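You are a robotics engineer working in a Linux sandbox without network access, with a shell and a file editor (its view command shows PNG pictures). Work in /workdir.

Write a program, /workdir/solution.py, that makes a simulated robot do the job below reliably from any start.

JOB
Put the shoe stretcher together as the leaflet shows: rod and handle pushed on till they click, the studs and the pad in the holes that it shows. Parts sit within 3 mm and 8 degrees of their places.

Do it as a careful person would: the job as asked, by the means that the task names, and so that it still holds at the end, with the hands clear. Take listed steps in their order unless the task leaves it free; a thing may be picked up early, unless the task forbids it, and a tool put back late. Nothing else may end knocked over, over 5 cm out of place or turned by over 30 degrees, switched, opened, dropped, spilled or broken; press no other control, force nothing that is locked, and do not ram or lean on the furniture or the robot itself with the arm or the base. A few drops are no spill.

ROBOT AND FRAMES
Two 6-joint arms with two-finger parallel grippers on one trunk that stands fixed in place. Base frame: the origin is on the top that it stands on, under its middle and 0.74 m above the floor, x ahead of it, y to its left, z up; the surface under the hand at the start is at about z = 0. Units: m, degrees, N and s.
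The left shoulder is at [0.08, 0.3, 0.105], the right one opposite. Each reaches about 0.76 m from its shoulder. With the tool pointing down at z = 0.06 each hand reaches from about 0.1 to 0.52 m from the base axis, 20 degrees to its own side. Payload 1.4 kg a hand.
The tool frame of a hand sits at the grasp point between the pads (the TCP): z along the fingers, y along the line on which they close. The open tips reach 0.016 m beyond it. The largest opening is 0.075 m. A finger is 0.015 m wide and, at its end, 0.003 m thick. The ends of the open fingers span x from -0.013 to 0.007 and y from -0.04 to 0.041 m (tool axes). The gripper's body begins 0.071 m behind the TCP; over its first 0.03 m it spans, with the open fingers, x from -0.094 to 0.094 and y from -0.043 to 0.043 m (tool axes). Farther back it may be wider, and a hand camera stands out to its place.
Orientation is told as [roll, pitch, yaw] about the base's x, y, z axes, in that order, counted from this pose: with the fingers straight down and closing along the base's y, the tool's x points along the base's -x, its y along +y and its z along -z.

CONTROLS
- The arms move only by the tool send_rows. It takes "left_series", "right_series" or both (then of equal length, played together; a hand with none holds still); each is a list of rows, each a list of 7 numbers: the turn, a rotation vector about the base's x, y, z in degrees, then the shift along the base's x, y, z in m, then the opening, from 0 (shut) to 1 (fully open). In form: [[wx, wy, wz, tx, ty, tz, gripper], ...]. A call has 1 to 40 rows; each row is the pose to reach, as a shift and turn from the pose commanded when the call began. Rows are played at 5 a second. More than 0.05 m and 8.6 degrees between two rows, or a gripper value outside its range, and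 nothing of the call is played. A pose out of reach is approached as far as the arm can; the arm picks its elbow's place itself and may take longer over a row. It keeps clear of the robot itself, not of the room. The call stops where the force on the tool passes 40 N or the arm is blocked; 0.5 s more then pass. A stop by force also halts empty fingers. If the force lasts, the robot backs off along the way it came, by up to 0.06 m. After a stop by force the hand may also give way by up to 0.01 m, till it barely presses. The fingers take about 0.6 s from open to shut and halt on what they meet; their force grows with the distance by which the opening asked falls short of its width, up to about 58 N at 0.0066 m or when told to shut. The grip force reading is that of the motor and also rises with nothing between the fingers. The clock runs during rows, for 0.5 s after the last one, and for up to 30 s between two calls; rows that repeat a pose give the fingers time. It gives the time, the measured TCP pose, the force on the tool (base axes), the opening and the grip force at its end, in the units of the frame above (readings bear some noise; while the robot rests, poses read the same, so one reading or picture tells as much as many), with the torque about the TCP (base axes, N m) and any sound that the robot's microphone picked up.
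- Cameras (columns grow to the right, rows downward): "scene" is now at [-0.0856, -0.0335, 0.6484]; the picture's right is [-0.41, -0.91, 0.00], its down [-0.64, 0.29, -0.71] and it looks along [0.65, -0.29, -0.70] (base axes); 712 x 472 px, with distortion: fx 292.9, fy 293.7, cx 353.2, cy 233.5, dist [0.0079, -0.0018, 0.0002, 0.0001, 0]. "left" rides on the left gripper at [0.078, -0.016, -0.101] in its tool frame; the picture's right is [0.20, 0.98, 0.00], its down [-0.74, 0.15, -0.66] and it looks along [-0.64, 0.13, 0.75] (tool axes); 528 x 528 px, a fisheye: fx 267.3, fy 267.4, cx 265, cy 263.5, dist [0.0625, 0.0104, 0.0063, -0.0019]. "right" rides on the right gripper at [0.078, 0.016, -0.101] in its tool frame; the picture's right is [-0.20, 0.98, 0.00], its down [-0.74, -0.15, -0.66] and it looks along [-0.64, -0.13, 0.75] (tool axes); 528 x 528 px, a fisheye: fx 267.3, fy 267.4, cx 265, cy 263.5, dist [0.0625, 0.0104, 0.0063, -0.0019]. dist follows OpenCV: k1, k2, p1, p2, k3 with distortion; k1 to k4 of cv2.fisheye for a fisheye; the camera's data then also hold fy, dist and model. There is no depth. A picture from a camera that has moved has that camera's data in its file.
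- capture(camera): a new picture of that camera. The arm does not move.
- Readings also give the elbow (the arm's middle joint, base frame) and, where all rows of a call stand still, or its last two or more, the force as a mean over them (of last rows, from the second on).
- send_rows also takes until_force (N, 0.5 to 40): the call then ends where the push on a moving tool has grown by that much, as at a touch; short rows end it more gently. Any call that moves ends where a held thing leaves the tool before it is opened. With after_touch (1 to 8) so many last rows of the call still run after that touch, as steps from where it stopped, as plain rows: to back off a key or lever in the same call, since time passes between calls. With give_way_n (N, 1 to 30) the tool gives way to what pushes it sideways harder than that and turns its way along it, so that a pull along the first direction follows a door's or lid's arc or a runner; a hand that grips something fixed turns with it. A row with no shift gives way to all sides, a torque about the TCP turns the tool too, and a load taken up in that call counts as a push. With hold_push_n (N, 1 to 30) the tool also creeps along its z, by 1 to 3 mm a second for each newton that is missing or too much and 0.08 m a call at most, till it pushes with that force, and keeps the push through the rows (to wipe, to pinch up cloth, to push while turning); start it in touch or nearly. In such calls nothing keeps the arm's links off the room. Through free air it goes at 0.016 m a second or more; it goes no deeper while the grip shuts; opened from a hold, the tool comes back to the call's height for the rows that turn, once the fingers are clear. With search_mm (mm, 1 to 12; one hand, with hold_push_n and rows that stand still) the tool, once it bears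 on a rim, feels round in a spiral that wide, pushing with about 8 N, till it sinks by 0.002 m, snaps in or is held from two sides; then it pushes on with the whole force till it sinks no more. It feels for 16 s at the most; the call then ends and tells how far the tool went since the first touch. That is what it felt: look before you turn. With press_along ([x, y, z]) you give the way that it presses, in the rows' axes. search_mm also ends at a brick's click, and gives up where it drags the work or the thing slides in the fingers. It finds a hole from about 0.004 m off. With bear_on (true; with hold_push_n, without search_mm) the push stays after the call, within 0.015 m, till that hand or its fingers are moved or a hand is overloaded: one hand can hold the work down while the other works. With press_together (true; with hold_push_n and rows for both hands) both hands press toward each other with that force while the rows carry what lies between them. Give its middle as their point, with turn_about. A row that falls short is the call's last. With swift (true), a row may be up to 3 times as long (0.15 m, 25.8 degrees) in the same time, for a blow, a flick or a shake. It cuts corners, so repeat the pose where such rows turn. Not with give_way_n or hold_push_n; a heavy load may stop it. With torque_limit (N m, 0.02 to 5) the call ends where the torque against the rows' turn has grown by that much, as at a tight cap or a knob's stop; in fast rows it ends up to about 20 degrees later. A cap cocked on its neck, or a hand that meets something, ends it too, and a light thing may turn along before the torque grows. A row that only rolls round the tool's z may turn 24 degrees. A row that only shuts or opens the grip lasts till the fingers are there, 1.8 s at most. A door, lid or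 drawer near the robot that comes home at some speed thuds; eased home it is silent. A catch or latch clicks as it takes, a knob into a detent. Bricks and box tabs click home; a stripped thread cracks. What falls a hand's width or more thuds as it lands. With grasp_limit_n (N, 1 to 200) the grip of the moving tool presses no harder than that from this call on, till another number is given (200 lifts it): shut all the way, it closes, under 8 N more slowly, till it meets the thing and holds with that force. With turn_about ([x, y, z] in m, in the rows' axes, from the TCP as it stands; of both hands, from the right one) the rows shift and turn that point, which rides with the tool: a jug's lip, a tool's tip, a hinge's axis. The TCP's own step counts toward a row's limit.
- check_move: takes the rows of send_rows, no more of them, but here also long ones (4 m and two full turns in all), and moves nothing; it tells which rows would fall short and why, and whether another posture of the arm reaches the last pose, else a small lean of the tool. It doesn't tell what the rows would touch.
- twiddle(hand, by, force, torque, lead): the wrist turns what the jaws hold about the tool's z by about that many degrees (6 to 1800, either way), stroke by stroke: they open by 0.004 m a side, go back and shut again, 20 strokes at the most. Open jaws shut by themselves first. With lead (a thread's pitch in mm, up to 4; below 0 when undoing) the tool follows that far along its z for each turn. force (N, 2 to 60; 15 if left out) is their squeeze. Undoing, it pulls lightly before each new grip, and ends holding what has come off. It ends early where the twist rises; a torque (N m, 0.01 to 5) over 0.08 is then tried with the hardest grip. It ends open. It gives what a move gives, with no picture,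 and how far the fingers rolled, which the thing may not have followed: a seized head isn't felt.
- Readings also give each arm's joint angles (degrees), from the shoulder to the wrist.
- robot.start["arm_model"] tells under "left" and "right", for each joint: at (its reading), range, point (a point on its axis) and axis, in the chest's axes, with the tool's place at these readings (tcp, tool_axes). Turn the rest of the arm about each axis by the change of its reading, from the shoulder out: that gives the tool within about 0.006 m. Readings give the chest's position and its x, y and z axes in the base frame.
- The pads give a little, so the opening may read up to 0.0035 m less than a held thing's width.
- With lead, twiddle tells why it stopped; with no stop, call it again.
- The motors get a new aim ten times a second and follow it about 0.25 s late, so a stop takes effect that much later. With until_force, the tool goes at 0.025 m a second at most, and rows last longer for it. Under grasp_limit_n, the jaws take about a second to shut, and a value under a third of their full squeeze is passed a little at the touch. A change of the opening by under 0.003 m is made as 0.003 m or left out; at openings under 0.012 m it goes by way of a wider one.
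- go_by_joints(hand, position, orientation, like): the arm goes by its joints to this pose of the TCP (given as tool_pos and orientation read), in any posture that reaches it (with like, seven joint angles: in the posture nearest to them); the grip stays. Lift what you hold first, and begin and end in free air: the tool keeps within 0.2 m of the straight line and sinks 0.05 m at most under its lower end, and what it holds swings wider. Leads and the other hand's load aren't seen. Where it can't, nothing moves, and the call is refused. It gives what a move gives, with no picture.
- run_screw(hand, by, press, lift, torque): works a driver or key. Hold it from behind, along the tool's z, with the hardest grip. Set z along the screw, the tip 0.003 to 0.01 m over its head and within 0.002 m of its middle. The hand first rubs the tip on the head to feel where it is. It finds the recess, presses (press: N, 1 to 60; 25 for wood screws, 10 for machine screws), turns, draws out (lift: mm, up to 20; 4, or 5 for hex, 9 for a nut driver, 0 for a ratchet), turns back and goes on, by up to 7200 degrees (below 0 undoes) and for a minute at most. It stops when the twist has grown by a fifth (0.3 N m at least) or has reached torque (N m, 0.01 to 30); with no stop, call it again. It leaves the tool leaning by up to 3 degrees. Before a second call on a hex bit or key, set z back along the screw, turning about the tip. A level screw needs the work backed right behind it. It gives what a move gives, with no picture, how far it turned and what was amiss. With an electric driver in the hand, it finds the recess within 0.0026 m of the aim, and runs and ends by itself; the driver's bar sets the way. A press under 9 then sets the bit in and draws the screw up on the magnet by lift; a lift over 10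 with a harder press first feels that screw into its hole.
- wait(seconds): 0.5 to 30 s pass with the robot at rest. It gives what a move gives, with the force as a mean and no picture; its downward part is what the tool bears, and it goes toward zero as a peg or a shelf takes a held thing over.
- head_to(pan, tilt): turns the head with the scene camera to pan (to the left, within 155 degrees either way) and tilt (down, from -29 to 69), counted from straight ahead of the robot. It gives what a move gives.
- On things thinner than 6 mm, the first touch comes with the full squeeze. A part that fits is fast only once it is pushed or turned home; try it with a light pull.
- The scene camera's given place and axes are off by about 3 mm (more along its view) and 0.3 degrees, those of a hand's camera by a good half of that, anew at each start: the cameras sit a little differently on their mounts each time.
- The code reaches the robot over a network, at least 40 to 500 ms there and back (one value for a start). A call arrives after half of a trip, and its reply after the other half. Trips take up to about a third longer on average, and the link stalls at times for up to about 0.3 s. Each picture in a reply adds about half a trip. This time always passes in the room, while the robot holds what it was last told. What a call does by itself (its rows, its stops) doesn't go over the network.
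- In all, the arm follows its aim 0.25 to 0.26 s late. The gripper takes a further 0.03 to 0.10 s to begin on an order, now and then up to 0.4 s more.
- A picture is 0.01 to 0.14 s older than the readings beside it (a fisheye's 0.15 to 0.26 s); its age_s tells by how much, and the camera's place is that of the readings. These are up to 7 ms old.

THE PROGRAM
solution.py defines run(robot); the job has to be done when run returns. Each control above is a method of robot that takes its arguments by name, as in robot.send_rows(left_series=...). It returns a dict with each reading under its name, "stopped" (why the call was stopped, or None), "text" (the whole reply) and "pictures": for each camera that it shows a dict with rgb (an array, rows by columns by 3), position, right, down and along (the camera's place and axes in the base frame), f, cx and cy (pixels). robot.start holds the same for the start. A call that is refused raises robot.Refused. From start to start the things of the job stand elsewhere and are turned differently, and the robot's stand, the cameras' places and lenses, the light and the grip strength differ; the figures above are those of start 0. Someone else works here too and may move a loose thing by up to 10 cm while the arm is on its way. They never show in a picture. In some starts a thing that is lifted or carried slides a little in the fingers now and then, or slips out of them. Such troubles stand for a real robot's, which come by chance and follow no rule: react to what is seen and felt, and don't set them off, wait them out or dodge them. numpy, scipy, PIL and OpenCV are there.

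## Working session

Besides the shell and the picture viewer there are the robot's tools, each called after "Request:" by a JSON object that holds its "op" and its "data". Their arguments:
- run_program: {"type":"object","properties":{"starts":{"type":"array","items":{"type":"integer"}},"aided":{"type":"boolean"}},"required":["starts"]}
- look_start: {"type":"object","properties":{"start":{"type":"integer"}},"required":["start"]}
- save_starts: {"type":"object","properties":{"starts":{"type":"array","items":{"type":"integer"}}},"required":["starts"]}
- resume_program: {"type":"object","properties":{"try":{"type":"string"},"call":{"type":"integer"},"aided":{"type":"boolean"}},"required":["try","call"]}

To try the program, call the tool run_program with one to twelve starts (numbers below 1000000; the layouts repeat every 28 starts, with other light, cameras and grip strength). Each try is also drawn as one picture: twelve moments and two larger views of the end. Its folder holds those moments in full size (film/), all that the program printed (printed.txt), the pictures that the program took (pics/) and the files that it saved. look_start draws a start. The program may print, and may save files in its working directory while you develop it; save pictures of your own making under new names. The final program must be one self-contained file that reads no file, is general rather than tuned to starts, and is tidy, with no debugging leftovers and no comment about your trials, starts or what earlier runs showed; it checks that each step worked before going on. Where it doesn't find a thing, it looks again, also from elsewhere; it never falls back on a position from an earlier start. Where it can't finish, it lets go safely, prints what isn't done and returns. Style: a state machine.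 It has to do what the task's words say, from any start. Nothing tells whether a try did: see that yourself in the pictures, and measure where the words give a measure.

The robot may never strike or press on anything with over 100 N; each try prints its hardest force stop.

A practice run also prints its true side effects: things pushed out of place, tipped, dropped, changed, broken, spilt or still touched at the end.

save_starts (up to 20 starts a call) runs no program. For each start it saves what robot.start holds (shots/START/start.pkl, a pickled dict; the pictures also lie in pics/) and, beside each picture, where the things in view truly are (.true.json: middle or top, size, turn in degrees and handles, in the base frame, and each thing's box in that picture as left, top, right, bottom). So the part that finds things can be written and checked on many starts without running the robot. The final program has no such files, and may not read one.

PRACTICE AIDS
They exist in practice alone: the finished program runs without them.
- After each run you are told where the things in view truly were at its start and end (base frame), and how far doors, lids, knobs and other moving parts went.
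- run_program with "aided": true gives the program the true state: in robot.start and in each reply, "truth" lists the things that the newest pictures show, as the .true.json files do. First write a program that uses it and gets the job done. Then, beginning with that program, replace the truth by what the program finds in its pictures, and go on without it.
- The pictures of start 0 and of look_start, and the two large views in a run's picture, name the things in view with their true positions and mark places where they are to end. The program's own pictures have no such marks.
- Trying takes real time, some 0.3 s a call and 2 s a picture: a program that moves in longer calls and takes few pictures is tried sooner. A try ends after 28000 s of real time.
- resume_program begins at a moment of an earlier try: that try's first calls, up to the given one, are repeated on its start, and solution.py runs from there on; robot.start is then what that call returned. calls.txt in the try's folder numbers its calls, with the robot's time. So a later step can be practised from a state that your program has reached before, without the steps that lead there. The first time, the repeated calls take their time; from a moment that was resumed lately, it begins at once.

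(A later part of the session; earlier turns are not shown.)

View /workdir/v/final_closeups.png

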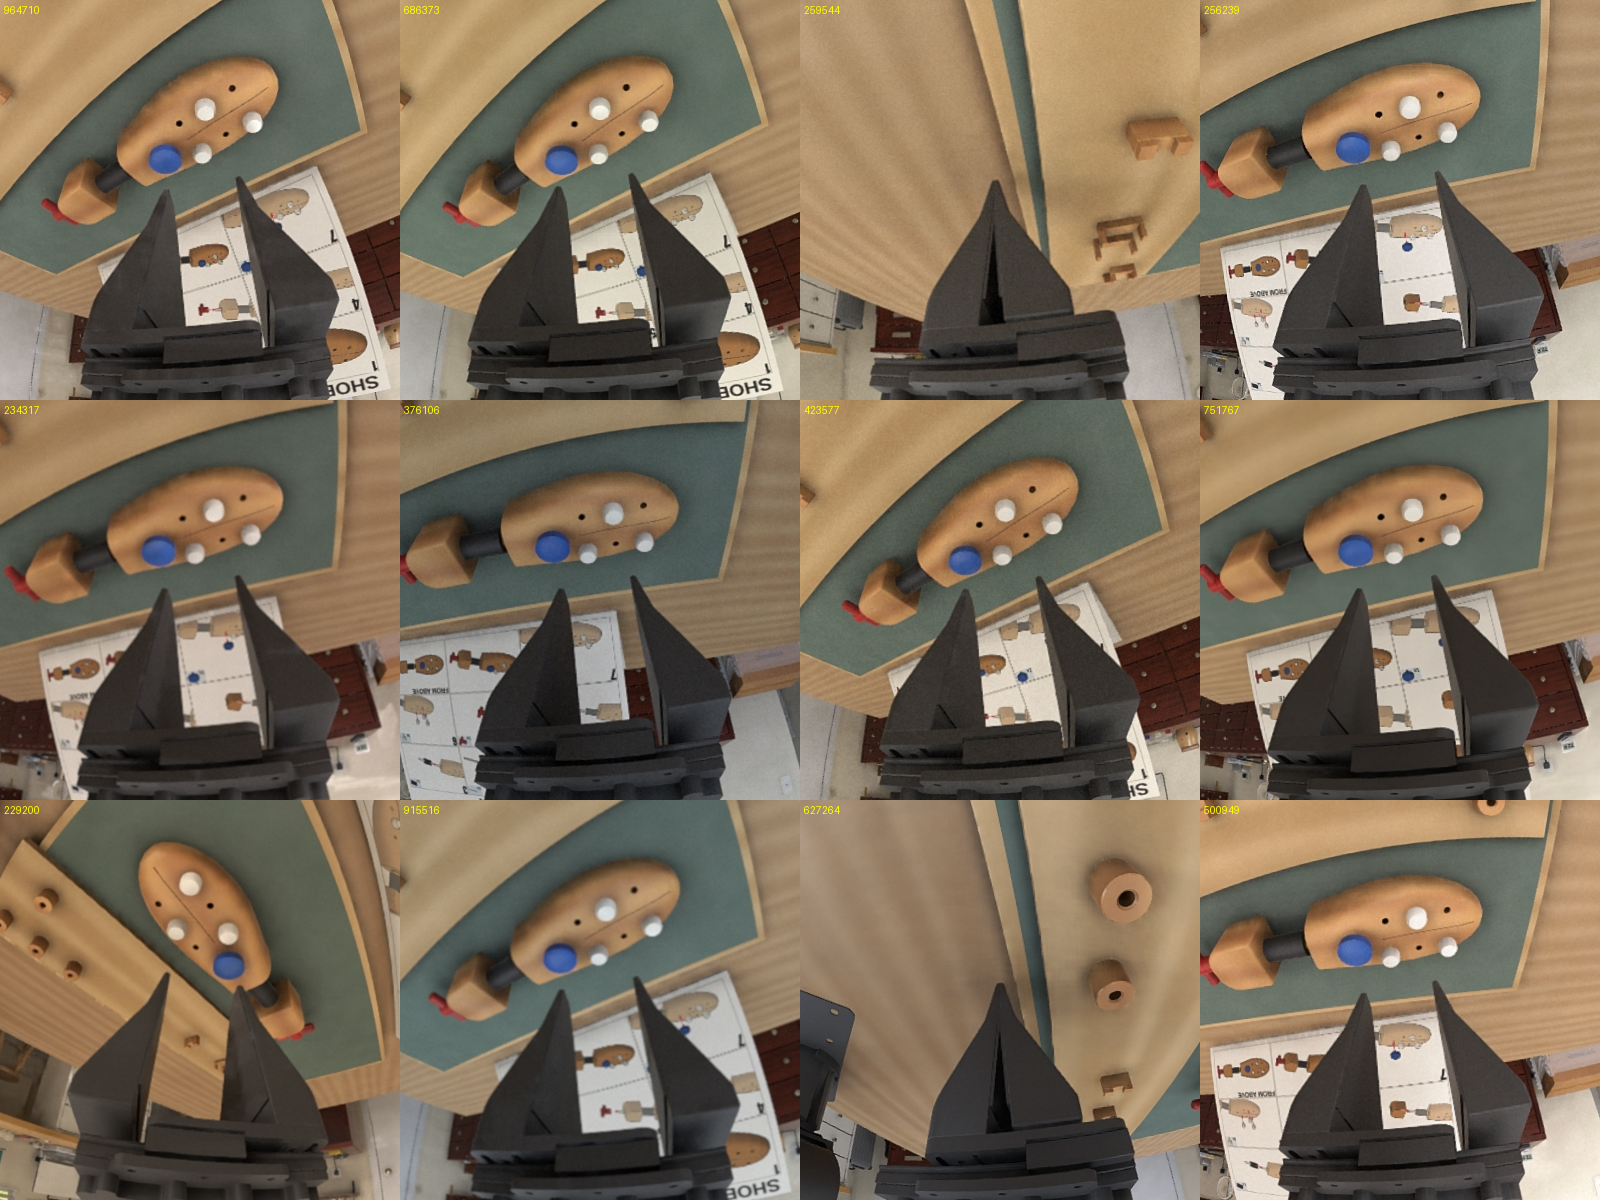

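Request:
{"op": "run_program", "data": {"starts": [605782,743796,974519,380803,677899,415983,279577,802392], "aided": false}}

```text
start 605782: the program ran to its end; ended at 761 s after 341 calls; force stops 0; side effects: none; picture: runs/045_start605782/film.png
truly, at the start (base frame, m): stretcher toe block middle [0.277, -0.087, 0.031], turned 125.0 degrees; length spacer middle [0.367, -0.385, 0.035], turned -47.0 degrees; stretcher heel block middle [0.604, -0.36, 0.032], turned 131.0 degrees; bunion stud middle [0.081, -0.112, 0.032], turned -47.0 degrees; bunion stud middle [0.114, -0.147, 0.032], turned -47.0 degrees; bunion stud middle [0.147, -0.182, 0.032], turned -47.0 degrees; instep pad middle [0.142, -0.089, 0.032], turned -47.0 degrees; stretcher rod middle [0.265, -0.276, 0.033], turned -137.0 degrees; stretcher handle middle [0.456, -0.444, 0.034], turned 127.0 degrees; shoe stretcher project board middle [0.347, -0.219, 0.005], turned -47.0 degrees; parts rack middle [0.281, -0.28, 0.021], turned -47.0 degrees; shoe stretcher leaflet middle [0.571, -0.018, 0.133], turned -45.0 degrees
truly, at the end (base frame, m): stretcher toe block middle [0.272, -0.079, 0.031], turned 130.0 degrees; length spacer middle [0.34, -0.155, 0.032], turned -48.0 degrees; stretcher heel block middle [0.371, -0.191, 0.032], turned -49.0 degrees; bunion stud middle [0.29, -0.074, 0.043], turned 12.0 degrees; bunion stud middle [0.249, -0.078, 0.039], turned -153.0 degrees; bunion stud middle [0.258, -0.037, 0.036], turned 27.0 degrees; instep pad middle [0.296, -0.106, 0.049], turned 116.0 degrees; stretcher handle middle [0.402, -0.225, 0.033], turned -144.0 degrees; parts rack middle [0.281, -0.281, 0.021], turned -47.0 degrees; shoe stretcher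 project board middle [0.347, -0.219, 0.005], turned -47.0 degrees
The shoe stretcher is put together.

start 743796: the program ran to its end; ended at 1199 s after 539 calls; force stops 0; side effects: none; picture: runs/045_start743796/film.png
truly, at the start (base frame, m): stretcher toe block middle [0.356, 0.09, 0.031], turned 172.0 degrees; length spacer middle [0.635, -0.049, 0.035], turned 0.0 degrees; stretcher heel block middle [0.724, 0.117, 0.032], turned -45.0 degrees; bunion stud middle [0.24, -0.07, 0.032], turned 0.0 degrees; bunion stud middle [0.288, -0.07, 0.032], turned 0.0 degrees; bunion stud middle [0.336, -0.07, 0.032], turned 0.0 degrees; instep pad middle [0.265, -0.01, 0.032], turned 0.0 degrees; stretcher rod middle [0.485, -0.049, 0.033], turned -90.0 degrees; stretcher handle middle [0.739, -0.025, 0.034], turned 174.0 degrees; shoe stretcher leaflet middle [0.439, 0.338, 0.133], turned -2.0 degrees; shoe stretcher project board middle [0.5, 0.05, 0.005], turned 0.0 degrees; parts rack middle [0.5, -0.04, 0.021], turned 0.0 degrees
truly, at the end (base frame, m): stretcher toe block middle [0.386, 0.088, 0.031], turned -177.0 degrees; length spacer middle [0.488, 0.095, 0.032], turned 4.0 degrees; stretcher heel block middle [0.535, 0.097, 0.032], turned 3.0 degrees; bunion stud middle [0.393, 0.106, 0.043], turned -69.0 degrees; bunion stud middle [0.37, 0.07, 0.039], turned -13.0 degrees; bunion stud middle [0.344, 0.103, 0.036], turned 162.0 degrees; instep pad middle [0.422, 0.09, 0.049], turned -16.0 degrees; stretcher rod middle [0.512, 0.096, 0.033], turned 94.0 degrees; stretcher handle middle [0.581, 0.1, 0.033], turned 100.0 degrees; shoe stretcher leaflet middle [0.439, 0.338, 0.133], turned -2.0 degrees
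The shoe stretcher is put together.

start 974519: the program ran to its end; ended at 1149 s after 547 calls; force stops 0; side effects: none; picture: runs/045_start974519/film.png
truly, at the start (base frame, m): stretcher toe block middle [0.349, 0.075, 0.031], turned 165.0 degrees; length spacer middle [0.611, -0.095, 0.035], turned -7.0 degrees; stretcher heel block middle [0.781, 0.065, 0.032], turned -136.0 degrees; bunion stud middle [0.216, -0.071, 0.032], turned -7.0 degrees; bunion stud middle [0.263, -0.077, 0.032], turned -7.0 degrees; bunion stud middle [0.311, -0.082, 0.032], turned -7.0 degrees; instep pad middle [0.247, -0.014, 0.032], turned -7.0 degrees; stretcher rod middle [0.462, -0.079, 0.033], turned -97.0 degrees; stretcher handle middle [0.716, -0.083, 0.034], turned 167.0 degrees; shoe stretcher leaflet middle [0.539, 0.339, 0.133], turned 2.0 degrees; parts rack middle [0.477, -0.071, 0.021], turned -7.0 degrees; shoe stretcher project board middle [0.488, 0.019, 0.005], turned -7.0 degrees
truly, at the end (base frame, m): stretcher toe block middle [0.329, 0.076, 0.031], turned 171.0 degrees; length spacer middle [0.43, 0.061, 0.032], turned -8.0 degrees; stretcher heel block middle [0.478, 0.054, 0.032], turned -9.0 degrees; bunion stud middle [0.341, 0.091, 0.043], turned -68.0 degrees; bunion stud middle [0.31, 0.061, 0.039], turned -39.0 degrees; bunion stud middle [0.291, 0.098, 0.036], turned -158.0 degrees; instep pad middle [0.364, 0.07, 0.049], turned -39.0 degrees; stretcher handle middle [0.523, 0.048, 0.033], turned -102.0 degrees; shoe stretcher leaflet middle [0.539, 0.339, 0.133], turned 2.0 degrees
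The shoe stretcher is put together.

start 380803: the program ran to its end; ended at 613 s after 302 calls; force stops 0; side effects: none; picture: runs/045_start380803/film.png
truly, at the start (base frame, m): stretcher toe block middle [0.34, -0.206, 0.031], turned 81.0 degrees; length spacer middle [0.201, -0.485, 0.035], turned -90.0 degrees; stretcher heel block middle [0.346, -0.627, 0.032], turned -163.0 degrees; bunion stud middle [0.18, -0.09, 0.032], turned -90.0 degrees; bunion stud middle [0.18, -0.138, 0.032], turned -90.0 degrees; bunion stud middle [0.18, -0.186, 0.032], turned -90.0 degrees; instep pad middle [0.24, -0.115, 0.032], turned -90.0 degrees; stretcher rod middle [0.201, -0.335, 0.033], turned 180.0 degrees; stretcher handle middle [0.225, -0.589, 0.034], turned 84.0 degrees; shoe stretcher project board middle [0.3, -0.35, 0.005], turned -90.0 degrees; shoe stretcher leaflet middle [0.58, -0.345, 0.133], turned -90.0 degrees; parts rack middle [0.21, -0.35, 0.021], turned -90.0 degrees
truly, at the end (base frame, m): stretcher toe block middle [0.34, -0.202, 0.031], turned 86.0 degrees; length spacer middle [0.335, -0.304, 0.032], turned -93.0 degrees; stretcher heel block middle [0.333, -0.352, 0.032], turned -92.0 degrees; bunion stud middle [0.356, -0.212, 0.043], turned -137.0 degrees; bunion stud middle [0.323, -0.185, 0.039], turned -33.0 degrees; bunion stud middle [0.359, -0.161, 0.036], turned -63.0 degrees; instep pad middle [0.338, -0.238, 0.049], turned 102.0 degrees; stretcher rod middle [0.334, -0.329, 0.033], turned 177.0 degrees; stretcher handle middle [0.331, -0.398, 0.033], turned 173.0 degrees; parts rack middle [0.211, -0.35, 0.021], turned -90.0 degrees; shoe stretcher project board middle [0.3, -0.35, 0.005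], turned -90.0 degrees; shoe stretcher leaflet middle [0.58, -0.345, 0.133], turned -90.0 degrees
The shoe stretcher is put together.

start 677899: the program ran to its end; ended at 686 s after 348 calls; force stops 0; side effects: none; picture: runs/045_start677899/film.png
truly, at the start (base frame, m): stretcher toe block middle [0.351, -0.153, 0.031], turned 127.0 degrees; length spacer middle [0.45, -0.448, 0.035], turned -45.0 degrees; stretcher heel block middle [0.629, -0.392, 0.032], turned -140.0 degrees; bunion stud middle [0.156, -0.184, 0.032], turned -45.0 degrees; bunion stud middle [0.19, -0.218, 0.032], turned -45.0 degrees; bunion stud middle [0.223, -0.252, 0.032], turned -45.0 degrees; instep pad middle [0.216, -0.159, 0.032], turned -45.0 degrees; stretcher rod middle [0.344, -0.343, 0.033], turned -135.0 degrees; stretcher handle middle [0.54, -0.505, 0.034], turned 129.0 degrees; parts rack middle [0.361, -0.346, 0.021], turned -45.0 degrees; shoe stretcher project board middle [0.424, -0.283, 0.005], turned -45.0 degrees
truly, at the end (base frame, m): stretcher toe block middle [0.339, -0.142, 0.031], turned 133.0 degrees; length spacer middle [0.411, -0.215, 0.032], turned -45.0 degrees; stretcher heel block middle [0.444, -0.249, 0.032], turned -46.0 degrees; bunion stud middle [0.357, -0.136, 0.043], turned 29.0 degrees; bunion stud middle [0.315, -0.142, 0.039], turned -106.0 degrees; bunion stud middle [0.322, -0.101, 0.036], turned -121.0 degrees; instep pad middle [0.364, -0.168, 0.049], turned 164.0 degrees; stretcher handle middle [0.477, -0.282, 0.033], turned -148.0 degrees; parts rack middle [0.362, -0.345, 0.021], turned -45.0 degrees; shoe stretcher project board middle [0.424, -0.283, 0.005], turned -45.0 degrees
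The shoe stretcher is put together.

start 415983: the program ran to its end; ended at 690 s after 295 calls; force stops 0; side effects: none; picture: runs/045_start415983/film.png
truly, at the start (base frame, m): stretcher toe block middle [0.31, -0.113, 0.031], turned 126.0 degrees; length spacer middle [0.412, -0.407, 0.035], turned -44.0 degrees; stretcher heel block middle [0.589, -0.416, 0.032], turned 41.0 degrees; bunion stud middle [0.115, -0.146, 0.032], turned -44.0 degrees; bunion stud middle [0.149, -0.179, 0.032], turned -44.0 degrees; bunion stud middle [0.184, -0.213, 0.032], turned -44.0 degrees; instep pad middle [0.175, -0.12, 0.032], turned -44.0 degrees; stretcher rod middle [0.305, -0.303, 0.033], turned -134.0 degrees; stretcher handle middle [0.503, -0.462, 0.034], turned 129.0 degrees; shoe stretcher project board middle [0.385, -0.242, 0.005], turned -44.0 degrees; parts rack middle [0.322, -0.306, 0.021], turned -44.0 degrees; shoe stretcher leaflet middle [0.59, -0.046, 0.133], turned -45.0 degrees
truly, at the end (base frame, m): stretcher toe block middle [0.305, -0.109, 0.031], turned 132.0 degrees; length spacer middle [0.375, -0.184, 0.032], turned -47.0 degrees; stretcher heel block middle [0.408, -0.218, 0.032], turned -47.0 degrees; bunion stud middle [0.324, -0.105, 0.043], turned 29.0 degrees; bunion stud middle [0.282, -0.11, 0.039], turned 28.0 degrees; bunion stud middle [0.289, -0.068, 0.036], turned 13.0 degrees; instep pad middle [0.33, -0.136, 0.049], turned -32.0 degrees; stretcher rod middle [0.392, -0.202, 0.033], turned -137.0 degrees; stretcher handle middle [0.44, -0.252, 0.033], turned -140.0 degrees; parts rack middle [0.322, -0.306, 0.021], turned -44.0 degrees; shoe stretcher project board middle [0.385, -0.242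, 0.005], turned -44.0 degrees
The shoe stretcher is put together.

start 279577: the program ran to its end; ended at 1350 s after 589 calls; force stops 0; side effects: none; picture: runs/045_start279577/film.png
truly, at the start (base frame, m): stretcher toe block middle [0.256, 0.09, 0.031], turned 172.0 degrees; length spacer middle [0.535, -0.049, 0.035], turned 0.0 degrees; stretcher heel block middle [0.687, 0.126, 0.032], turned 128.0 degrees; bunion stud middle [0.14, -0.07, 0.032], turned 0.0 degrees; bunion stud middle [0.188, -0.07, 0.032], turned 0.0 degrees; bunion stud middle [0.236, -0.07, 0.032], turned 0.0 degrees; instep pad middle [0.165, -0.01, 0.032], turned 0.0 degrees; stretcher rod middle [0.385, -0.049, 0.033], turned -90.0 degrees; stretcher handle middle [0.639, -0.025, 0.034], turned 174.0 degrees; shoe stretcher leaflet middle [0.407, 0.345, 0.133], turned -1.0 degrees; shoe stretcher project board middle [0.4, 0.05, 0.005], turned 0.0 degrees; parts rack middle [0.4, -0.04, 0.021], turned 0.0 degrees
truly, at the end (base frame, m): stretcher toe block middle [0.247, 0.09, 0.031], turned 180.0 degrees; length spacer middle [0.349, 0.09, 0.032], turned 0.0 degrees; stretcher heel block middle [0.397, 0.091, 0.032], turned 0.0 degrees; bunion stud middle [0.112, -0.068, 0.032], turned 0.0 degrees; bunion stud middle [0.16, -0.068, 0.032], turned 0.0 degrees; bunion stud middle [0.208, -0.068, 0.032], turned 0.0 degrees; instep pad middle [0.137, -0.008, 0.032], turned 0.0 degrees; stretcher rod middle [0.374, 0.09, 0.033], turned 92.0 degrees; stretcher handle middle [0.409, 0.175, 0.018], turned 151.0 degrees; shoe stretcher leaflet middle [0.407, 0.345, 0.133], turned -1.0 degrees
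Not done: handle, stud1, stud2, stud3, pad (the handle is not where it was).

start 802392: the program ran to its end; ended at 716 s after 298 calls; force stops 0; side effects: none; picture: runs/045_start802392/film.png
truly, at the start (base frame, m): stretcher toe block middle [0.34, -0.206, 0.031], turned 82.0 degrees; length spacer middle [0.201, -0.485, 0.035], turned -90.0 degrees; stretcher heel block middle [0.372, -0.612, 0.032], turned -70.0 degrees; bunion stud middle [0.18, -0.09, 0.032], turned -90.0 degrees; bunion stud middle [0.18, -0.138, 0.032], turned -90.0 degrees; bunion stud middle [0.18, -0.186, 0.032], turned -90.0 degrees; instep pad middle [0.24, -0.115, 0.032], turned -90.0 degrees; stretcher rod middle [0.201, -0.335, 0.033], turned 180.0 degrees; stretcher handle middle [0.225, -0.589, 0.034], turned 84.0 degrees; shoe stretcher project board middle [0.3, -0.35, 0.005], turned -90.0 degrees; shoe stretcher leaflet middle [0.585, -0.35, 0.133], turned -90.0 degrees; parts rack middle [0.21, -0.35, 0.021], turned -90.0 degrees
truly, at the end (base frame, m): stretcher toe block middle [0.338, -0.196, 0.031], turned 88.0 degrees; length spacer middle [0.336, -0.298, 0.032], turned -91.0 degrees; stretcher heel block middle [0.336, -0.346, 0.032], turned -91.0 degrees; bunion stud middle [0.355, -0.205, 0.043], turned 14.0 degrees; bunion stud middle [0.321, -0.18, 0.039], turned -16.0 degrees; bunion stud middle [0.355, -0.155, 0.036], turned -61.0 degrees; instep pad middle [0.337, -0.232, 0.049], turned 89.0 degrees; stretcher rod middle [0.335, -0.323, 0.033], turned 179.0 degrees; stretcher handle middle [0.334, -0.392, 0.033], turned 168.0 degrees; parts rack middle [0.21, -0.351, 0.021], turned -90.0 degrees; shoe stretcher project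 board middle [0.3, -0.35, 0.005], turned -90.0 degrees
The shoe stretcher is put together.
```

View /workdir/runs/045_start279577/film.png

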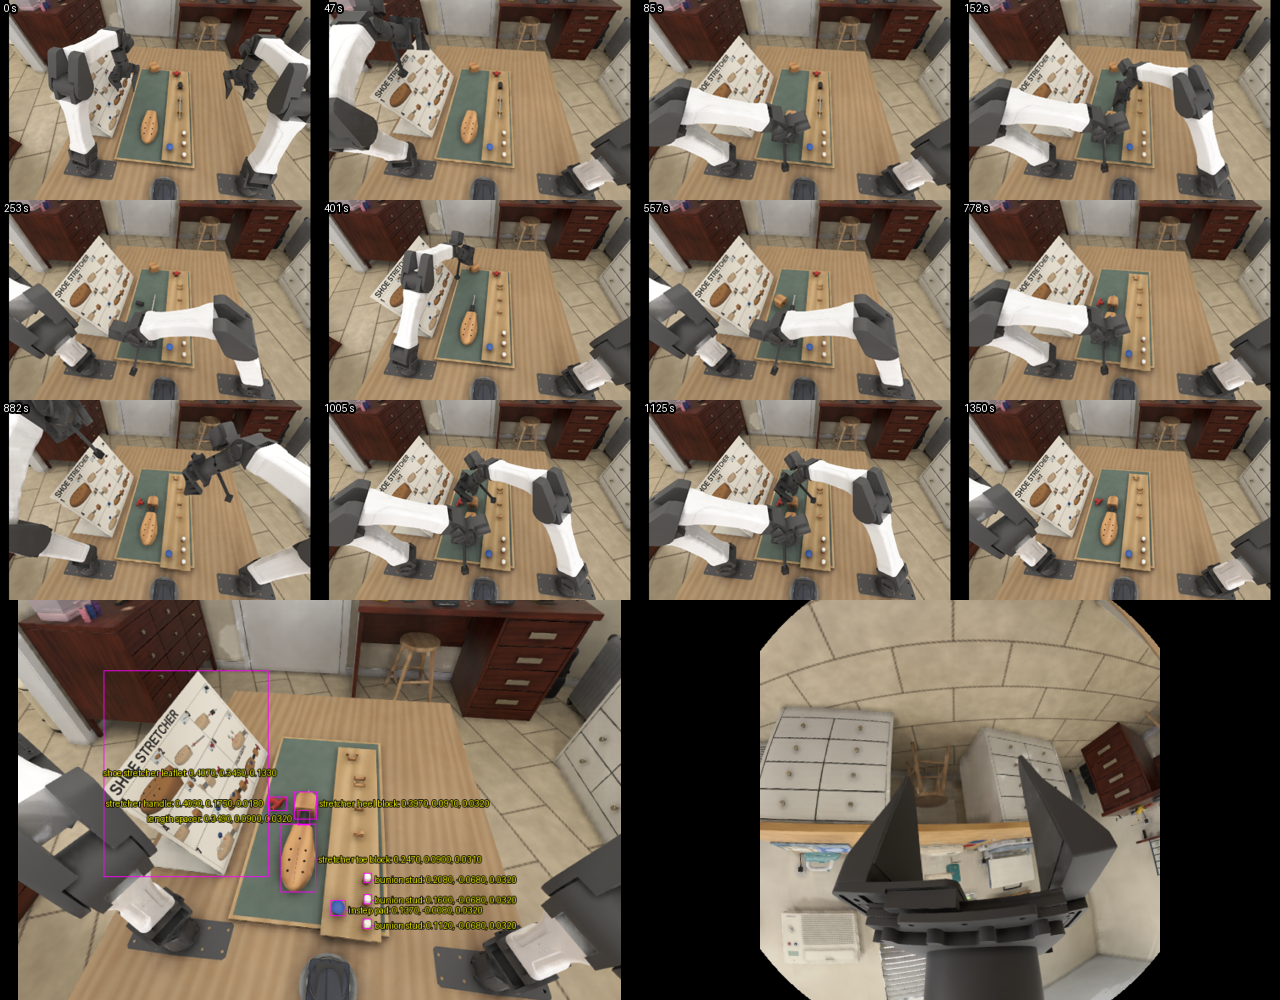

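```bash
cd /workdir && cat dev/hooks.py && cat dev/m.py dev/S.sh dev/L.sh dev/CONF.py
```

```text
# ---- dev hooks
import pickle, time, os, sys, traceback
np.set_printoptions(suppress=True, linewidth=200, precision=1)
DEV = dict(n=0, calls=0, truth=[], save=True, t0=time.time(), stop=None)
CONF = {}
if os.path.exists('/workdir/dev/CONF.py'): exec(open('/workdir/dev/CONF.py').read())
TRUE_NAME = dict(toe='toe block', heel='heel block', rod='stretcher rod', spacer='spacer', handle='handle', pad='instep pad', stud1='stud', stud2='stud', stud3='stud', rack='rack')
CENTRE = dict(toe=(-.076, 0, -.002), heel=(.0273, 0, -.001), rod=(.0715, 0, 0), spacer=(.02, 0, 0), handle=(.0165, 0, 0), pad=(-.0005, 0, 0), stud1=(-.001, 0, 0), stud2=(-.001, 0, 0), stud3=(-.001, 0, 0), rack=(0, 0, .012))
def true_thing(w, name):
    c = carry(w.pose(name), CENTRE[name])
    t = [x for x in DEV['truth'] if TRUE_NAME[name] in x['name']]
    return c, (min(t, key=lambda x: np.linalg.norm(np.array(x['centre']) - c)) if t else None)
def truth_err(w, name):
    if not w.is_known(name): return ''
    c, t = true_thing(w, name)
    if t is None: return ''
    return 'err%s' % ((c - t['centre']) @ w.pose('toe')[:3, :3] * 1e3)
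def overlay(w, pic, k=2):
    im = cv2.resize(np.ascontiguousarray(pic.raw[..., ::-1].astype(np.uint8)), None, fx=k, fy=k, interpolation=cv2.INTER_CUBIC)
    cam = w.camera_pose(pic)
    for o in w.outlines(pic, [b.name for b in w.known()] + ['left', 'right']):
        off, sure = w.measure(pic, o, np.zeros((len(o.points), len(w.cov))), 2.5)
        for p, a, s in zip(pic.pixels(carry(inverse(cam), o.points)), off, sure):
            cv2.circle(im, tuple(int(round(v * k + (k - 1) / 2)) for v in p), 1 if k > 1 else 0, (0, 255, 0) if s > 0 and abs(a) < 1 else (0, 255, 255) if s > 0 else (255, 128, 0) if s < 0 else (0, 0, 255), -1)
    return im[::-1, ::-1] if pic.fisheye else im
class Spy:
    def __init__(s, robot):
        s.r = robot; s.start = robot.start; s.Refused = robot.Refused
        DEV['truth'] = robot.start.get('truth', [])
    def __getattr__(s, name):
        def f(**k):
            DEV['calls'] += 1
            r = getattr(s.r, name)(**k)
            if r.get('truth'): DEV['truth'] = r['truth']
            if name != 'capture':
                DEV['reply'] = r
                odd = [l for l in r['text'].splitlines() if not l.startswith(('stops so far', 'clock', 'left_', 'right_', 'chest', 'head', 'truth', 'left joints allow', 'right joints allow'))]
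                if odd: print('   [%d] %s !! %s' % (DEV['calls'], name, ' | '.join(odd)[:300]))
            else: DEV['last_capture'] = r
            return r
        return f
def dump_look(eyes, before, tag=''):
    w = eyes.world; job = DEV['job']
    DEV['n'] += 1
    extra = ''
    if job.name in PARTS and w.is_known(job.name):
        name = job.name
        extra = '| %s %s toe %s' % (name, truth_err(w, name), truth_err(w, 'toe'))
        if job.leg is not None and np.linalg.norm(job.off_seat(name)[1:]) < .03 and job.off_seat(name)[0] < PARTS[name].entry + .04:
            rel = inverse(job.seat_pose(name)) @ w.pose(name)
            extra += ' off%s tilt%s toe@%s %.1f bias%s' % (rel[:3, 3] / MM, rel[1:3, 0] / DEG, w.relative('toe', 'board')[:2, 3] / MM, heading(w.relative('toe', 'board')[:3, 0]) / DEG, job.rig.bias[job.leg.side] / DEG)
        elif job.leg is not None and w.root(name) is None:
            extra += ' miss%s' % (carry(inverse(w.pose(name) @ job.leg.grip.tool), w.pose(job.leg.side)[:3, 3]) / MM)
    print(' '.join((' '.join(['%s%d [%d] %s' % (tag, DEV['n'], DEV['calls'], eyes.picture.camera[0]), ' '.join('%s %.2f/%d' % (n, v.share, v.telling) for n, v in eyes.matches.items() if v.telling > 9 and (v.share < .75 or n == job.name)), 'LOST%s' % sorted(eyes.lost) if eyes.lost else '', extra])).split()).join(['  ', '']).replace('[ ', '['))
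    if DEV['save']:
        cv2.imwrite('o%03d.jpg' % DEV['n'], overlay(w, eyes.picture), [1, 85])
        pickle.dump(dict(before=before, after=w.snapshot(), joints=dict(w.joints), mount=w.mount, camera=eyes.picture.camera, reply=DEV['last_capture'], lost=set(eyes.lost), name=job.name), open('p%03d.pkl' % DEV['n'], 'wb'))
def state_before(w):
    return pickle.dumps((w.snapshot(), dict(w.joints), dict(w.opening), dict(w.colours)))
_look = Eyes.look
def look(self, camera, *a, **k):
    before = state_before(self.world)
    r = _look(self, camera, *a, **k)
    dump_look(self, before, 'look ' if r else 'BADlook ')
    return r
Eyes.look = look
_search = Eyes.search
def search(self, name):
    before = state_before(self.world)
    r = _search(self, name)
    dump_look(self, before, 'search %s %s %s ' % (name, r, truth_err(self.world, name)))
    return r
Eyes.search = search
_locate = Eyes.locate_leaflet
def locate(self):
    _locate(self)
    t = [x for x in DEV['truth'] if 'leaflet' in x['name']]; P = self.world.pose('leaflet')
    if t: print('   leaflet off', (P[:2, 3] - t[0]['centre'][:2]) @ P[:2, :2] / MM, '%.0f' % ((heading(P[:3, 0]) / DEG - t[0]['yaw'] + 180) % 360 - 180))
Eyes.locate_leaflet = locate
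_follow = Eyes.follow
def follow(self, name, prior, *a):
    old = self.world.bodies[name].local
    r = _follow(self, name, prior, *a)
    if r is not prior: print('   followed', name, step_between(old, self.world.bodies[name].local) / ([DEG] * 3 + [MM] * 3))
    return r
Eyes.follow = follow
_exert = Rig.exert
def exert(self, leans, aims=()):
    w = self.world; t0 = {s: w.pose(s) for s in leans}
    _exert(self, leans, aims)
    R = DEV['job'].seat_pose(DEV['job'].name)[:3, :3] if not aims and DEV['job'].name in PARTS else w.pose('board')[:3, :3]
    if aims: print('   tips z', *[carry(w.pose(s), TIP_LENGTH * EZ)[2].round(4) for s in SIDES], end='')
    print('   exert', *[x for s in leans for x in (s[0], '%.0fdeg' % (np.abs(leans[s]).max() / DEG), (w.pose(s)[:3, 3] - t0[s][:3, 3]) @ R / MM, 'F', np.array(DEV['reply'][s + '_ft_force']) @ R)])
Rig.exert = exert
_first = Planner.first_leg
def first_leg(self):
    leg = _first(self); w = self.world
    print('   plan cost %.1f' % self.cost)
    for tb, pl, h in self.entries or []:
        side, g = self.holds[h]; rel = inverse(w.pose('board')) @ tb.poses[pl]; tool = tb.poses[pl] @ g.tool
        print('     ', side, 'c %.1f g %.1f' % (tb.costs[pl, h], g.cost), g.point / MM, 'tilt %.0f' % (math.acos(-tool[2, 2]) / DEG), 'q', np.round(w.joints_for(side, tool) / DEG).astype(int), 'at', rel[:2, 3] / MM, 'yaw %.0f' % (heading(rel[:3, 0]) / DEG))
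    return leg
Planner.first_leg = first_leg
_step = Job.step
def step(self, state):
    DEV['job'] = self
    checkpoint(self, state)
    print('%s %s [call %d, %.0f s, clock %.0f]' % (state.name, self.name, DEV['calls'], time.time() - DEV['t0'], DEV.get('reply', {}).get('clock', 0)), flush=True)
    if time.time() - DEV['t0'] > CONF.get('seconds', 2400) or sum(self.setbacks.values()) > CONF.get('setbacks', 4) or self.misses > CONF.get('misses', 6) or CONF.get('stop', lambda j, s: 0)(self, state):
        print('DEV STOP'); return State.DONE
    n = sum(self.setbacks.values())
    r = _step(self, state)
    if sum(self.setbacks.values()) > n: print('  TROUBLE', self.problem)
    if state in (State.DRAW_BOARD, State.RETURN_BOARD): print('   drawn %.0f' % (self.drawn / MM), [(x['centre'], x['yaw']) for x in DEV['truth'] if 'board' in x['name']], self.world.pose('board')[:2, 3] / MM)
    if state is State.INSPECT: print('   final', {n: self.off_seat(n).round(4).tolist() for n in PARTS})
    if state is State.TAKE and self.leg: print('   closed %.1f for %.1f' % (self.world.opening[self.leg.side] / MM, self.leg.grip.width / MM))
    return r
Job.step = step
def checkpoint(job, st):
    w = job.world
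    own = {k: v for k, v in job.__dict__.items() if k not in ('rig', 'world', 'eyes', 'leg', 'failed')}
    own['problem'] = str(own['problem'])
    leg = job.leg and dict(job.leg.__dict__, grip=job.leg.grip.__dict__)
    state = dict(snap=w.snapshot(), world={k: v for k, v in w.__dict__.items() if k not in ('bodies', 'errors', 'cov')}, rig={k: v for k, v in job.rig.__dict__.items() if k not in ('robot', 'world')},
                 job=own, leg=leg, lost=job.eyes.lost, calls=DEV['calls'], n=DEV['n'], state=st.name)
    pickle.dump(state, open('ck%03d_%s.pkl' % (DEV['calls'], st.name), 'wb'))
def restored(robot, path):
    state = pickle.load(open(path, 'rb'))
    first = pickle.load(open('/workdir/shots/0/start.pkl', 'rb'))
    spy = Spy(robot); spy.start = first
    job = Job(spy); w = job.world
    w.restore(state['snap']); w.__dict__.update(state['world'])
    job.rig.__dict__.update(state['rig'])
    if 'command' not in state['rig']: job.rig.command = {s: job.rig.aim[s] + job.rig.lean[s] for s in SIDES}
    job.__dict__.update(state['job']); job.eyes.lost = state['lost']
    if state['leg']:
        job.leg = Leg.__new__(Leg); job.leg.__dict__.update(state['leg'])
        job.leg.grip = Grip.__new__(Grip); job.leg.grip.__dict__.update(state['leg']['grip'])
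    DEV.update(calls=state['calls'], n=state['n'], job=job)
    return job, State[state['state']]
def run(robot):
    if os.path.exists('/workdir/dev/RESUME') and robot.start.get('clock', 1) > 0:
        job, state = restored(robot, open('/workdir/dev/RESUME').read().strip())
    else:
        job, state = Job(Spy(robot)), State.SURVEY
    if 'main' in CONF: return CONF['main'](job, state)
    while state is not State.DONE:
        state = job.step(state)
import sys,glob,cv2,numpy as np
sys.path.insert(0,'/workdir/dev')
from common import mont,lab
from common import rundir
run=rundir(sys.argv[1])
ids=[int(a) for a in sys.argv[2:]]
n=1 if len(ids)==1 else 2 if len(ids)<=4 else 3 if len(ids)<=9 else 4
size={1:1056,2:800,3:560,4:420}[n]
ims=[]
for i in ids:
    im=cv2.imread(run+'/o%03d.jpg'%i);k=size/im.shape[1]
    ims.append(lab(cv2.resize(im,None,fx=k,fy=k,interpolation=cv2.INTER_AREA),i))
mont(ims,n,'/workdir/v/a.png')
#!/bin/bash
# S.sh run: troubles and outcome of each start
for d in $(printf "/workdir/runs/%03d_start*" $1); do echo "== $(basename $d)"; grep -nE 'TROUBLE|!!|followed|BADlook|search|Not done|put together|DEV STOP|Error|Traceback' $d/printed.txt | grep -v 'heard: snap$' | sed -e 's/ bias\[.*//' -e 's/toe err\[[^]]*\]//' -e 's/ toe@.*//' | cut -c1-${2:-130} | head -${3:-14}; grep -E '^[A-Z_]+ ' $d/printed.txt | awk '$1=="ENGAGE"{e[$2]++} $1=="PUT_DOWN"{p[$2]++} {last=$0} END{for(k in e) if(e[k]>1) printf "%s engages %d; ",k,e[k]; for(k in p) printf "%s staged %d; ",k,p[k]; print last}'; done
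#!/bin/bash
# L.sh run start [from to]: short log
f=$(printf "/workdir/runs/%03d_start%s/printed.txt" $1 $2)
sed -e 's/ bias\[.*//' -e 's/toe err\[[^]]*\]//' -e 's/ toe@.*//' $f | cut -c1-170 | sed -n "${3:-1},${4:-\$}p"
CONF.update(seconds=3200,setbacks=7,misses=7)
```

```bash
cd /workdir && python3 - <<'EOF'
import glob,os,re
from PIL import Image,ImageDraw
d='/workdir/runs/045_start279577'
fs=sorted(glob.glob(d+'/pics/*.png'))
caps=[l.split() for l in open(d+'/calls.txt') if 'capture' in l]
print(len(fs),len(caps))
fs=fs[-len(caps):]
sel=[(f,c) for f,c in zip(fs,caps) if float(c[1])>690]
print(' '.join('%s@%s'%(os.path.basename(f)[:5],c[1].split('.')[0]) for f,c in sel))
sel=sel[:30]
W=Image.new('RGB',(6*300,5*300))
for i,(f,c) in enumerate(sel):
    im=Image.open(f).convert('RGB')
    im=im.resize((300,300*im.size[1]//im.size[0]))
    ImageDraw.Draw(im).text((4,4),os.path.basename(f)[:9]+' '+c[1],fill=(255,255,0))
    W.paste(im,(i%6*300,i//6*300))
W.save('/workdir/v/f279577.png')
EOF
cat src/e2_eyes.py
```

```text
227 224
336_r@692 338_r@695 342_r@700 344_r@705 346_r@709 348_r@713 351_r@717 353_r@724 355_r@729 360_r@736 367_l@759 369_l@763 371_l@767 373_l@772 377_l@778 381_r@788 382_s@789 384_r@791 386_r@794 388_r@798 390_r@802 392_r@806 394_r@810 396_r@815 398_r@818 400_r@823 402_r@827 406_r@834 407_s@835 409_r@837 411_r@840 413_r@844 415_r@847 417_r@851 419_r@855 421_r@859 423_r@862 425_r@867 427_r@870 436_s@899 439_l@909 447_l@937 449_l@942 451_l@946 454_l@951 457_l@957 461_r@968 462_s@968 464_r@971 466_r@973 468_r@978 470_r@981 472_r@986 474_r@989 476_r@994 478_r@997 481_r@1004 482_s@1004 484_r@1007 486_r@1011 488_r@1016 490_r@1023 492_r@1026 494_r@1030 496_r@1034 498_r@1038 501_r@1044 502_s@1044 504_r@1047 506_r@1050 508_r@1056 510_r@1059 512_r@1062 514_r@1066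 516_r@1070 518_r@1073 520_r@1078 522_r@1082 525_r@1088 526_s@1088 528_r@1091 530_r@1095 532_r@1099 534_r@1103 536_r@1107 538_r@1110 540_r@1114 542_r@1118 545_r@1124 546_s@1124 548_r@1127 550_r@1130 552_r@1134 554_r@1137 556_r@1141 558_r@1145 560_r@1149 562_r@1153 565_r@1159 566_s@1160 568_r@1163 570_r@1165 572_r@1171 574_r@1174 576_r@1177 578_r@1181 580_r@1186 582_r@1189 594_l@1229 596_l@1234 598_l@1239 600_l@1243 603_l@1248 606_l@1259 608_l@1263 612_l@1272 620_r@1297 622_r@1301 624_r@1305 626_r@1310 629_r@1316 633_l@1328


# ---------------------------------------------------------------- looking

REACHES = (40, 24, 14, 8, 4, 2.5, 2.5)
SLID = spread([0, 0, 1], [1, 1, 0])  # a thing on a level top may shift and turn a little
PUSHED = spread([0, 0, 8], [10, 10, 0])
SLIPPED = spread([3, 8, 3], [4, 0.5, 4])  # in the fingers
LYING = spread([0.7, 0.7, 6], [3, 3, 0.3])
LEAFLET_TURNS = np.arange(-14, 15, 2) * DEG
LEAFLET_PLACES = box(np.arange(-0.1, 0.101, 0.008), np.arange(0.266, 0.37, 0.005), (-MAT_HEIGHT,))


class Eyes:
    """Takes pictures and keeps the world model true to them.

    lost: things that are not where they were. tumbled: those that may have another side up.
    """

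    def __init__(self, rig):
        self.rig, self.world = rig, rig.world
        self.lost, self.tumbled = set(), set(PARTS) - {"heel"}
        self.picture, self.matches = None, {}
        self.leaflet_scores = -np.add.outer((LEAFLET_TURNS / (4 * DEG)) ** 2,
                                            (((LEAFLET_PLACES - [0, 0.29, 0]) / [0.03, 0.015, 1]) ** 2).sum(1))

    def fit(self, fresh=(), start=None):
        """Fits all known things. A load is fitted only while `fresh`: it shows the same in every picture."""
        world, camera = self.world, self.picture.camera
        names = [body.name for body in world.known() if body.name != "leaflet"]
        passive = [member for name in self.lost if world.is_known(name) for member in world.family(name)]
        if camera in SIDES:
            passive += [name for name in world.load(camera) if name not in fresh]
            names += [camera] * (self.rig.asked_opening[camera] > 0 and not self.rig.lean[camera].any())
        return world.fit(self.picture, names, REACHES, passive, start)

    def total(self, matches, name):
        return sum((matches[member] for member in self.world.family(name)), Match())

    def scenery(self, matches):
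        """How well a picture is matched at all: by the board alone, or with the things on it."""
        return max(matches["board"], self.total(matches, "board"), key=lambda match: (match.confirms(), match.share))

    def look(self, camera, fresh=()):
        """Corrects the model by a new picture; tells whether the picture could be matched."""
        world = self.world
        self.picture = self.rig.capture(camera)
        prior = world.snapshot()
        self.matches = self.fit(fresh)
        if self.scenery(self.matches).share < 0.75:
            self.try_other_starts(prior, fresh)
        if not self.scenery(self.matches).confirms():
            world.restore(prior)
            self.matches = {name: Match() for name in self.matches}
            return False
        for name in ("toe", "rack", *PARTS):
            if world.is_known(name) and world.bodies[name].parent != "toe":
                prior = self.follow(name, prior, fresh)
        return True

    def try_other_starts(self, prior, fresh):
        """A camera's place may be too far off for the search for edges to take hold at once."""
        world = self.world
        best = world.snapshot()
        for _ in range(10):
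            world.restore(prior)
            start = self.rig.dice.multivariate_normal(np.zeros(len(world.cov)), world.cov, check_valid="ignore")
            matches = self.fit(fresh, start)
            if sum(matches.values(), Match()).agreed > sum(self.matches.values(), Match()).agreed:
                self.matches, best = matches, world.snapshot()
                if self.scenery(matches).share > 0.85:
                    break
        world.restore(best)

    def follow(self, name, prior, fresh):
        """Tries whether a thing that matches badly has moved a little, else counts it lost. Gives the prior to go on with."""
        world, match = self.world, self.total(self.matches, name)
        held = world.root(name) in SIDES
        if name not in self.lost and match.telling >= 15 and match.share < (0.9 if held else 0.7):
            best = world.snapshot()
            world.restore(prior)
            world.loosen(name, SLIPPED if held else PUSHED)
            loosened = world.snapshot()
            matches = self.fit((*fresh, name))
            moved = self.total(matches, name)
            if moved.confirms() and moved.agreed > 1.15 * match.agreed + 5:
                self.matches, match, prior = matches, moved, loosened
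            else:
                world.restore(best)
        large = name == "toe" or (held and PARTS[name].on_rod)
        if name != "rack" and match.refutes(45 if large else 15, 0.25 if held else 0.4):
            self.lost.add(name)
        elif match.confirms() and match.share > 0.8:
            self.lost.discard(name)
        return prior

    def locate_board(self):
        """Searches a new scene picture for the board; tells whether the rack and the toe block bear the find out."""
        world = self.world
        self.picture = self.rig.capture("scene")
        prior = world.snapshot()
        for board in likely_boards(world, self.picture):
            world.place("board", None, board, spread([0, 0, 3], [10, 10, 0]))
            world.colours.clear()
            world.balance(self.picture)
            world.place("rack", "board", shift(0, -0.09, 0), 2 * SLID)
            world.place("toe", "board", shift(-0.068, 0.04, 0.024), 3 * SLID)
            for name, pose in ON_RACK.items():
                world.place(name, "rack", pose, spread(0.7, [1, 0.5, 0.4]))
            matches = world.fit(self.picture, ["board", "rack", "toe"])
            match = matches["rack"] + matches["toe"]
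            if match.agreed > 60 and match.share > 0.75:
                return True
            world.restore(prior)
        return False

    def locate_leaflet(self):
        """Puts the leaflet where, beside the board, it fits this picture and the earlier ones best."""
        world, board = self.world, self.world.pose("board")
        attitudes = [turn((heading(board[:3, 0]) + angle) * EZ) for angle in LEAFLET_TURNS]
        places, free = carry(board, LEAFLET_PLACES), open_view(world, self.picture, ["leaflet"])
        self.leaflet_scores += score_poses(world, self.picture, free, "leaflet", attitudes, places, 0.006)
        row, column = np.unravel_index(self.leaflet_scores.argmax(), self.leaflet_scores.shape)
        world.place("leaflet", None, shift(places[column]) @ attitudes[row], spread(0, 0))

    def patches(self, name, count=3):
        """The places where the last picture may show a thing, likeliest first."""
        free = open_view(self.world, self.picture, (name, *self.lost))
        return likely_places(self.world, self.picture, free, SHAPES[name][PARTS[name].key if name in PARTS else 0], count)

    def search(self, name):
        """Searches the last picture for a thing that lies on a level top; tells whether it was found for sure."""
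        world, solid = self.world, SHAPES[name][0]
        rests = [lying(name, np.eye(4), half) for half in (0, 1)] if name == "toe" else PARTS[name].rests
        rests = rests if name in (*self.tumbled, "toe") else rests[:1]
        free = open_view(world, self.picture, (name, *self.lost))
        turns = np.arange(0, 2 * math.pi, np.clip(solid.thickness / solid.radius / 4, 3 * DEG, 15 * DEG))
        attitudes, poses = [turn(angle * EZ) @ rest for rest in rests for angle in turns], []
        for _, place in self.patches(name):
            radius, best = 0.012 + 0.6 * solid.thickness, []
            for _ in range(3):  # from low down a patch tells its distance badly
                places = grid(place, radius, 0.002 + solid.thickness / 50)
                scores = score_poses(world, self.picture, free, name, attitudes, places, 0.003)
                centre, place = place, places[scores.max(0).argmax()]
                if np.linalg.norm(place - centre) < 0.7 * radius:
                    break
            for row in np.argsort(-scores.max(1)):
                pose = shift(places[scores[row].argmax()]) @ attitudes[row]
                if len(best) < (4 if poses else 10) and all(unlike(name, pose, other) for other in best):
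                    best.append(pose)
            poses += best
        guesses = [("board", inverse(world.pose("board")) @ pose, LYING if name in PARTS else 2 * SLID,
                    1 if is_usual(name, pose) else 0.7) for pose in poses]
        guesses += [("toe", pose, spread(3, 1.5), 1) for pose in part_way_on(name)]
        guesses += [("rack", ON_RACK[name], spread(3, 4 * np.abs(ON_RACK[name][0, :3]) + 1.5), 1.3)] if name in ON_RACK else []
        prior, fits = world.snapshot(), []
        for parent, local, leeway, weight in guesses:
            world.place(name, parent, local, leeway)
            match = world.fit(self.picture, [name], REACHES[2:])[name]
            corners = carry(inverse(world.camera_pose(self.picture)) @ world.pose(name), solid.corners)
            if self.picture.shows(self.picture.pixels(corners)).mean() > 0.8:
                fits.append(((2 * match.agreed - match.telling) * weight, match, world.pose(name), world.snapshot()))
            world.restore(prior)
        if not fits:
            return False
        score, match, pose, state = max(fits, key=lambda fit: fit[0])
        rivals = [fit[0] for fit in fits if unlike(name, pose, fit[2])]
        if name in ("toe", "heel") and match.telling < 45:
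            return False
        if not match.confirms() or match.share < 0.7 or score < 1.15 * max(rivals, default=0):
            return False
        world.restore(state)
        self.lost.discard(name)
        return True


def part_way_on(name):
    """The poses, in the toe block's frame, of a part on its way to its seat; the rod may hang in the hole's mouth."""
    part = PARTS.get(name)
    poses = [part.seat @ shift(left, 0, 0) for left in np.arange(0, part.entry, 7 * MM)] if part else []
    return poses + [shift(-3 * MM, 0, 0) @ turn(8 * DEG * EY)] * (name == "rod")


def is_usual(name, pose):
    """Whether a thing has the side up that it usually has."""
    return name not in PARTS or (pose @ inverse(PARTS[name].rests[0]))[2, 2] > 0.9


def unlike(name, pose, other):
    """Whether two poses of a thing differ by more than a fit can make up for."""
    key = SHAPES[name][0].centre
    if np.linalg.norm(carry(pose, key) - carry(other, key)) > 0.012:
        return True
    if name == "spacer":
        return abs(pose[:3, 0] @ other[:3, 0]) < math.cos(25 * DEG)
    askew = angle_between(pose[:3, 0], other[:3, 0]) > 25 * DEG
    return askew or (name == "heel" and angle_between(pose[:3, 2], other[:3, 2]) > 25 * DEG)
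```

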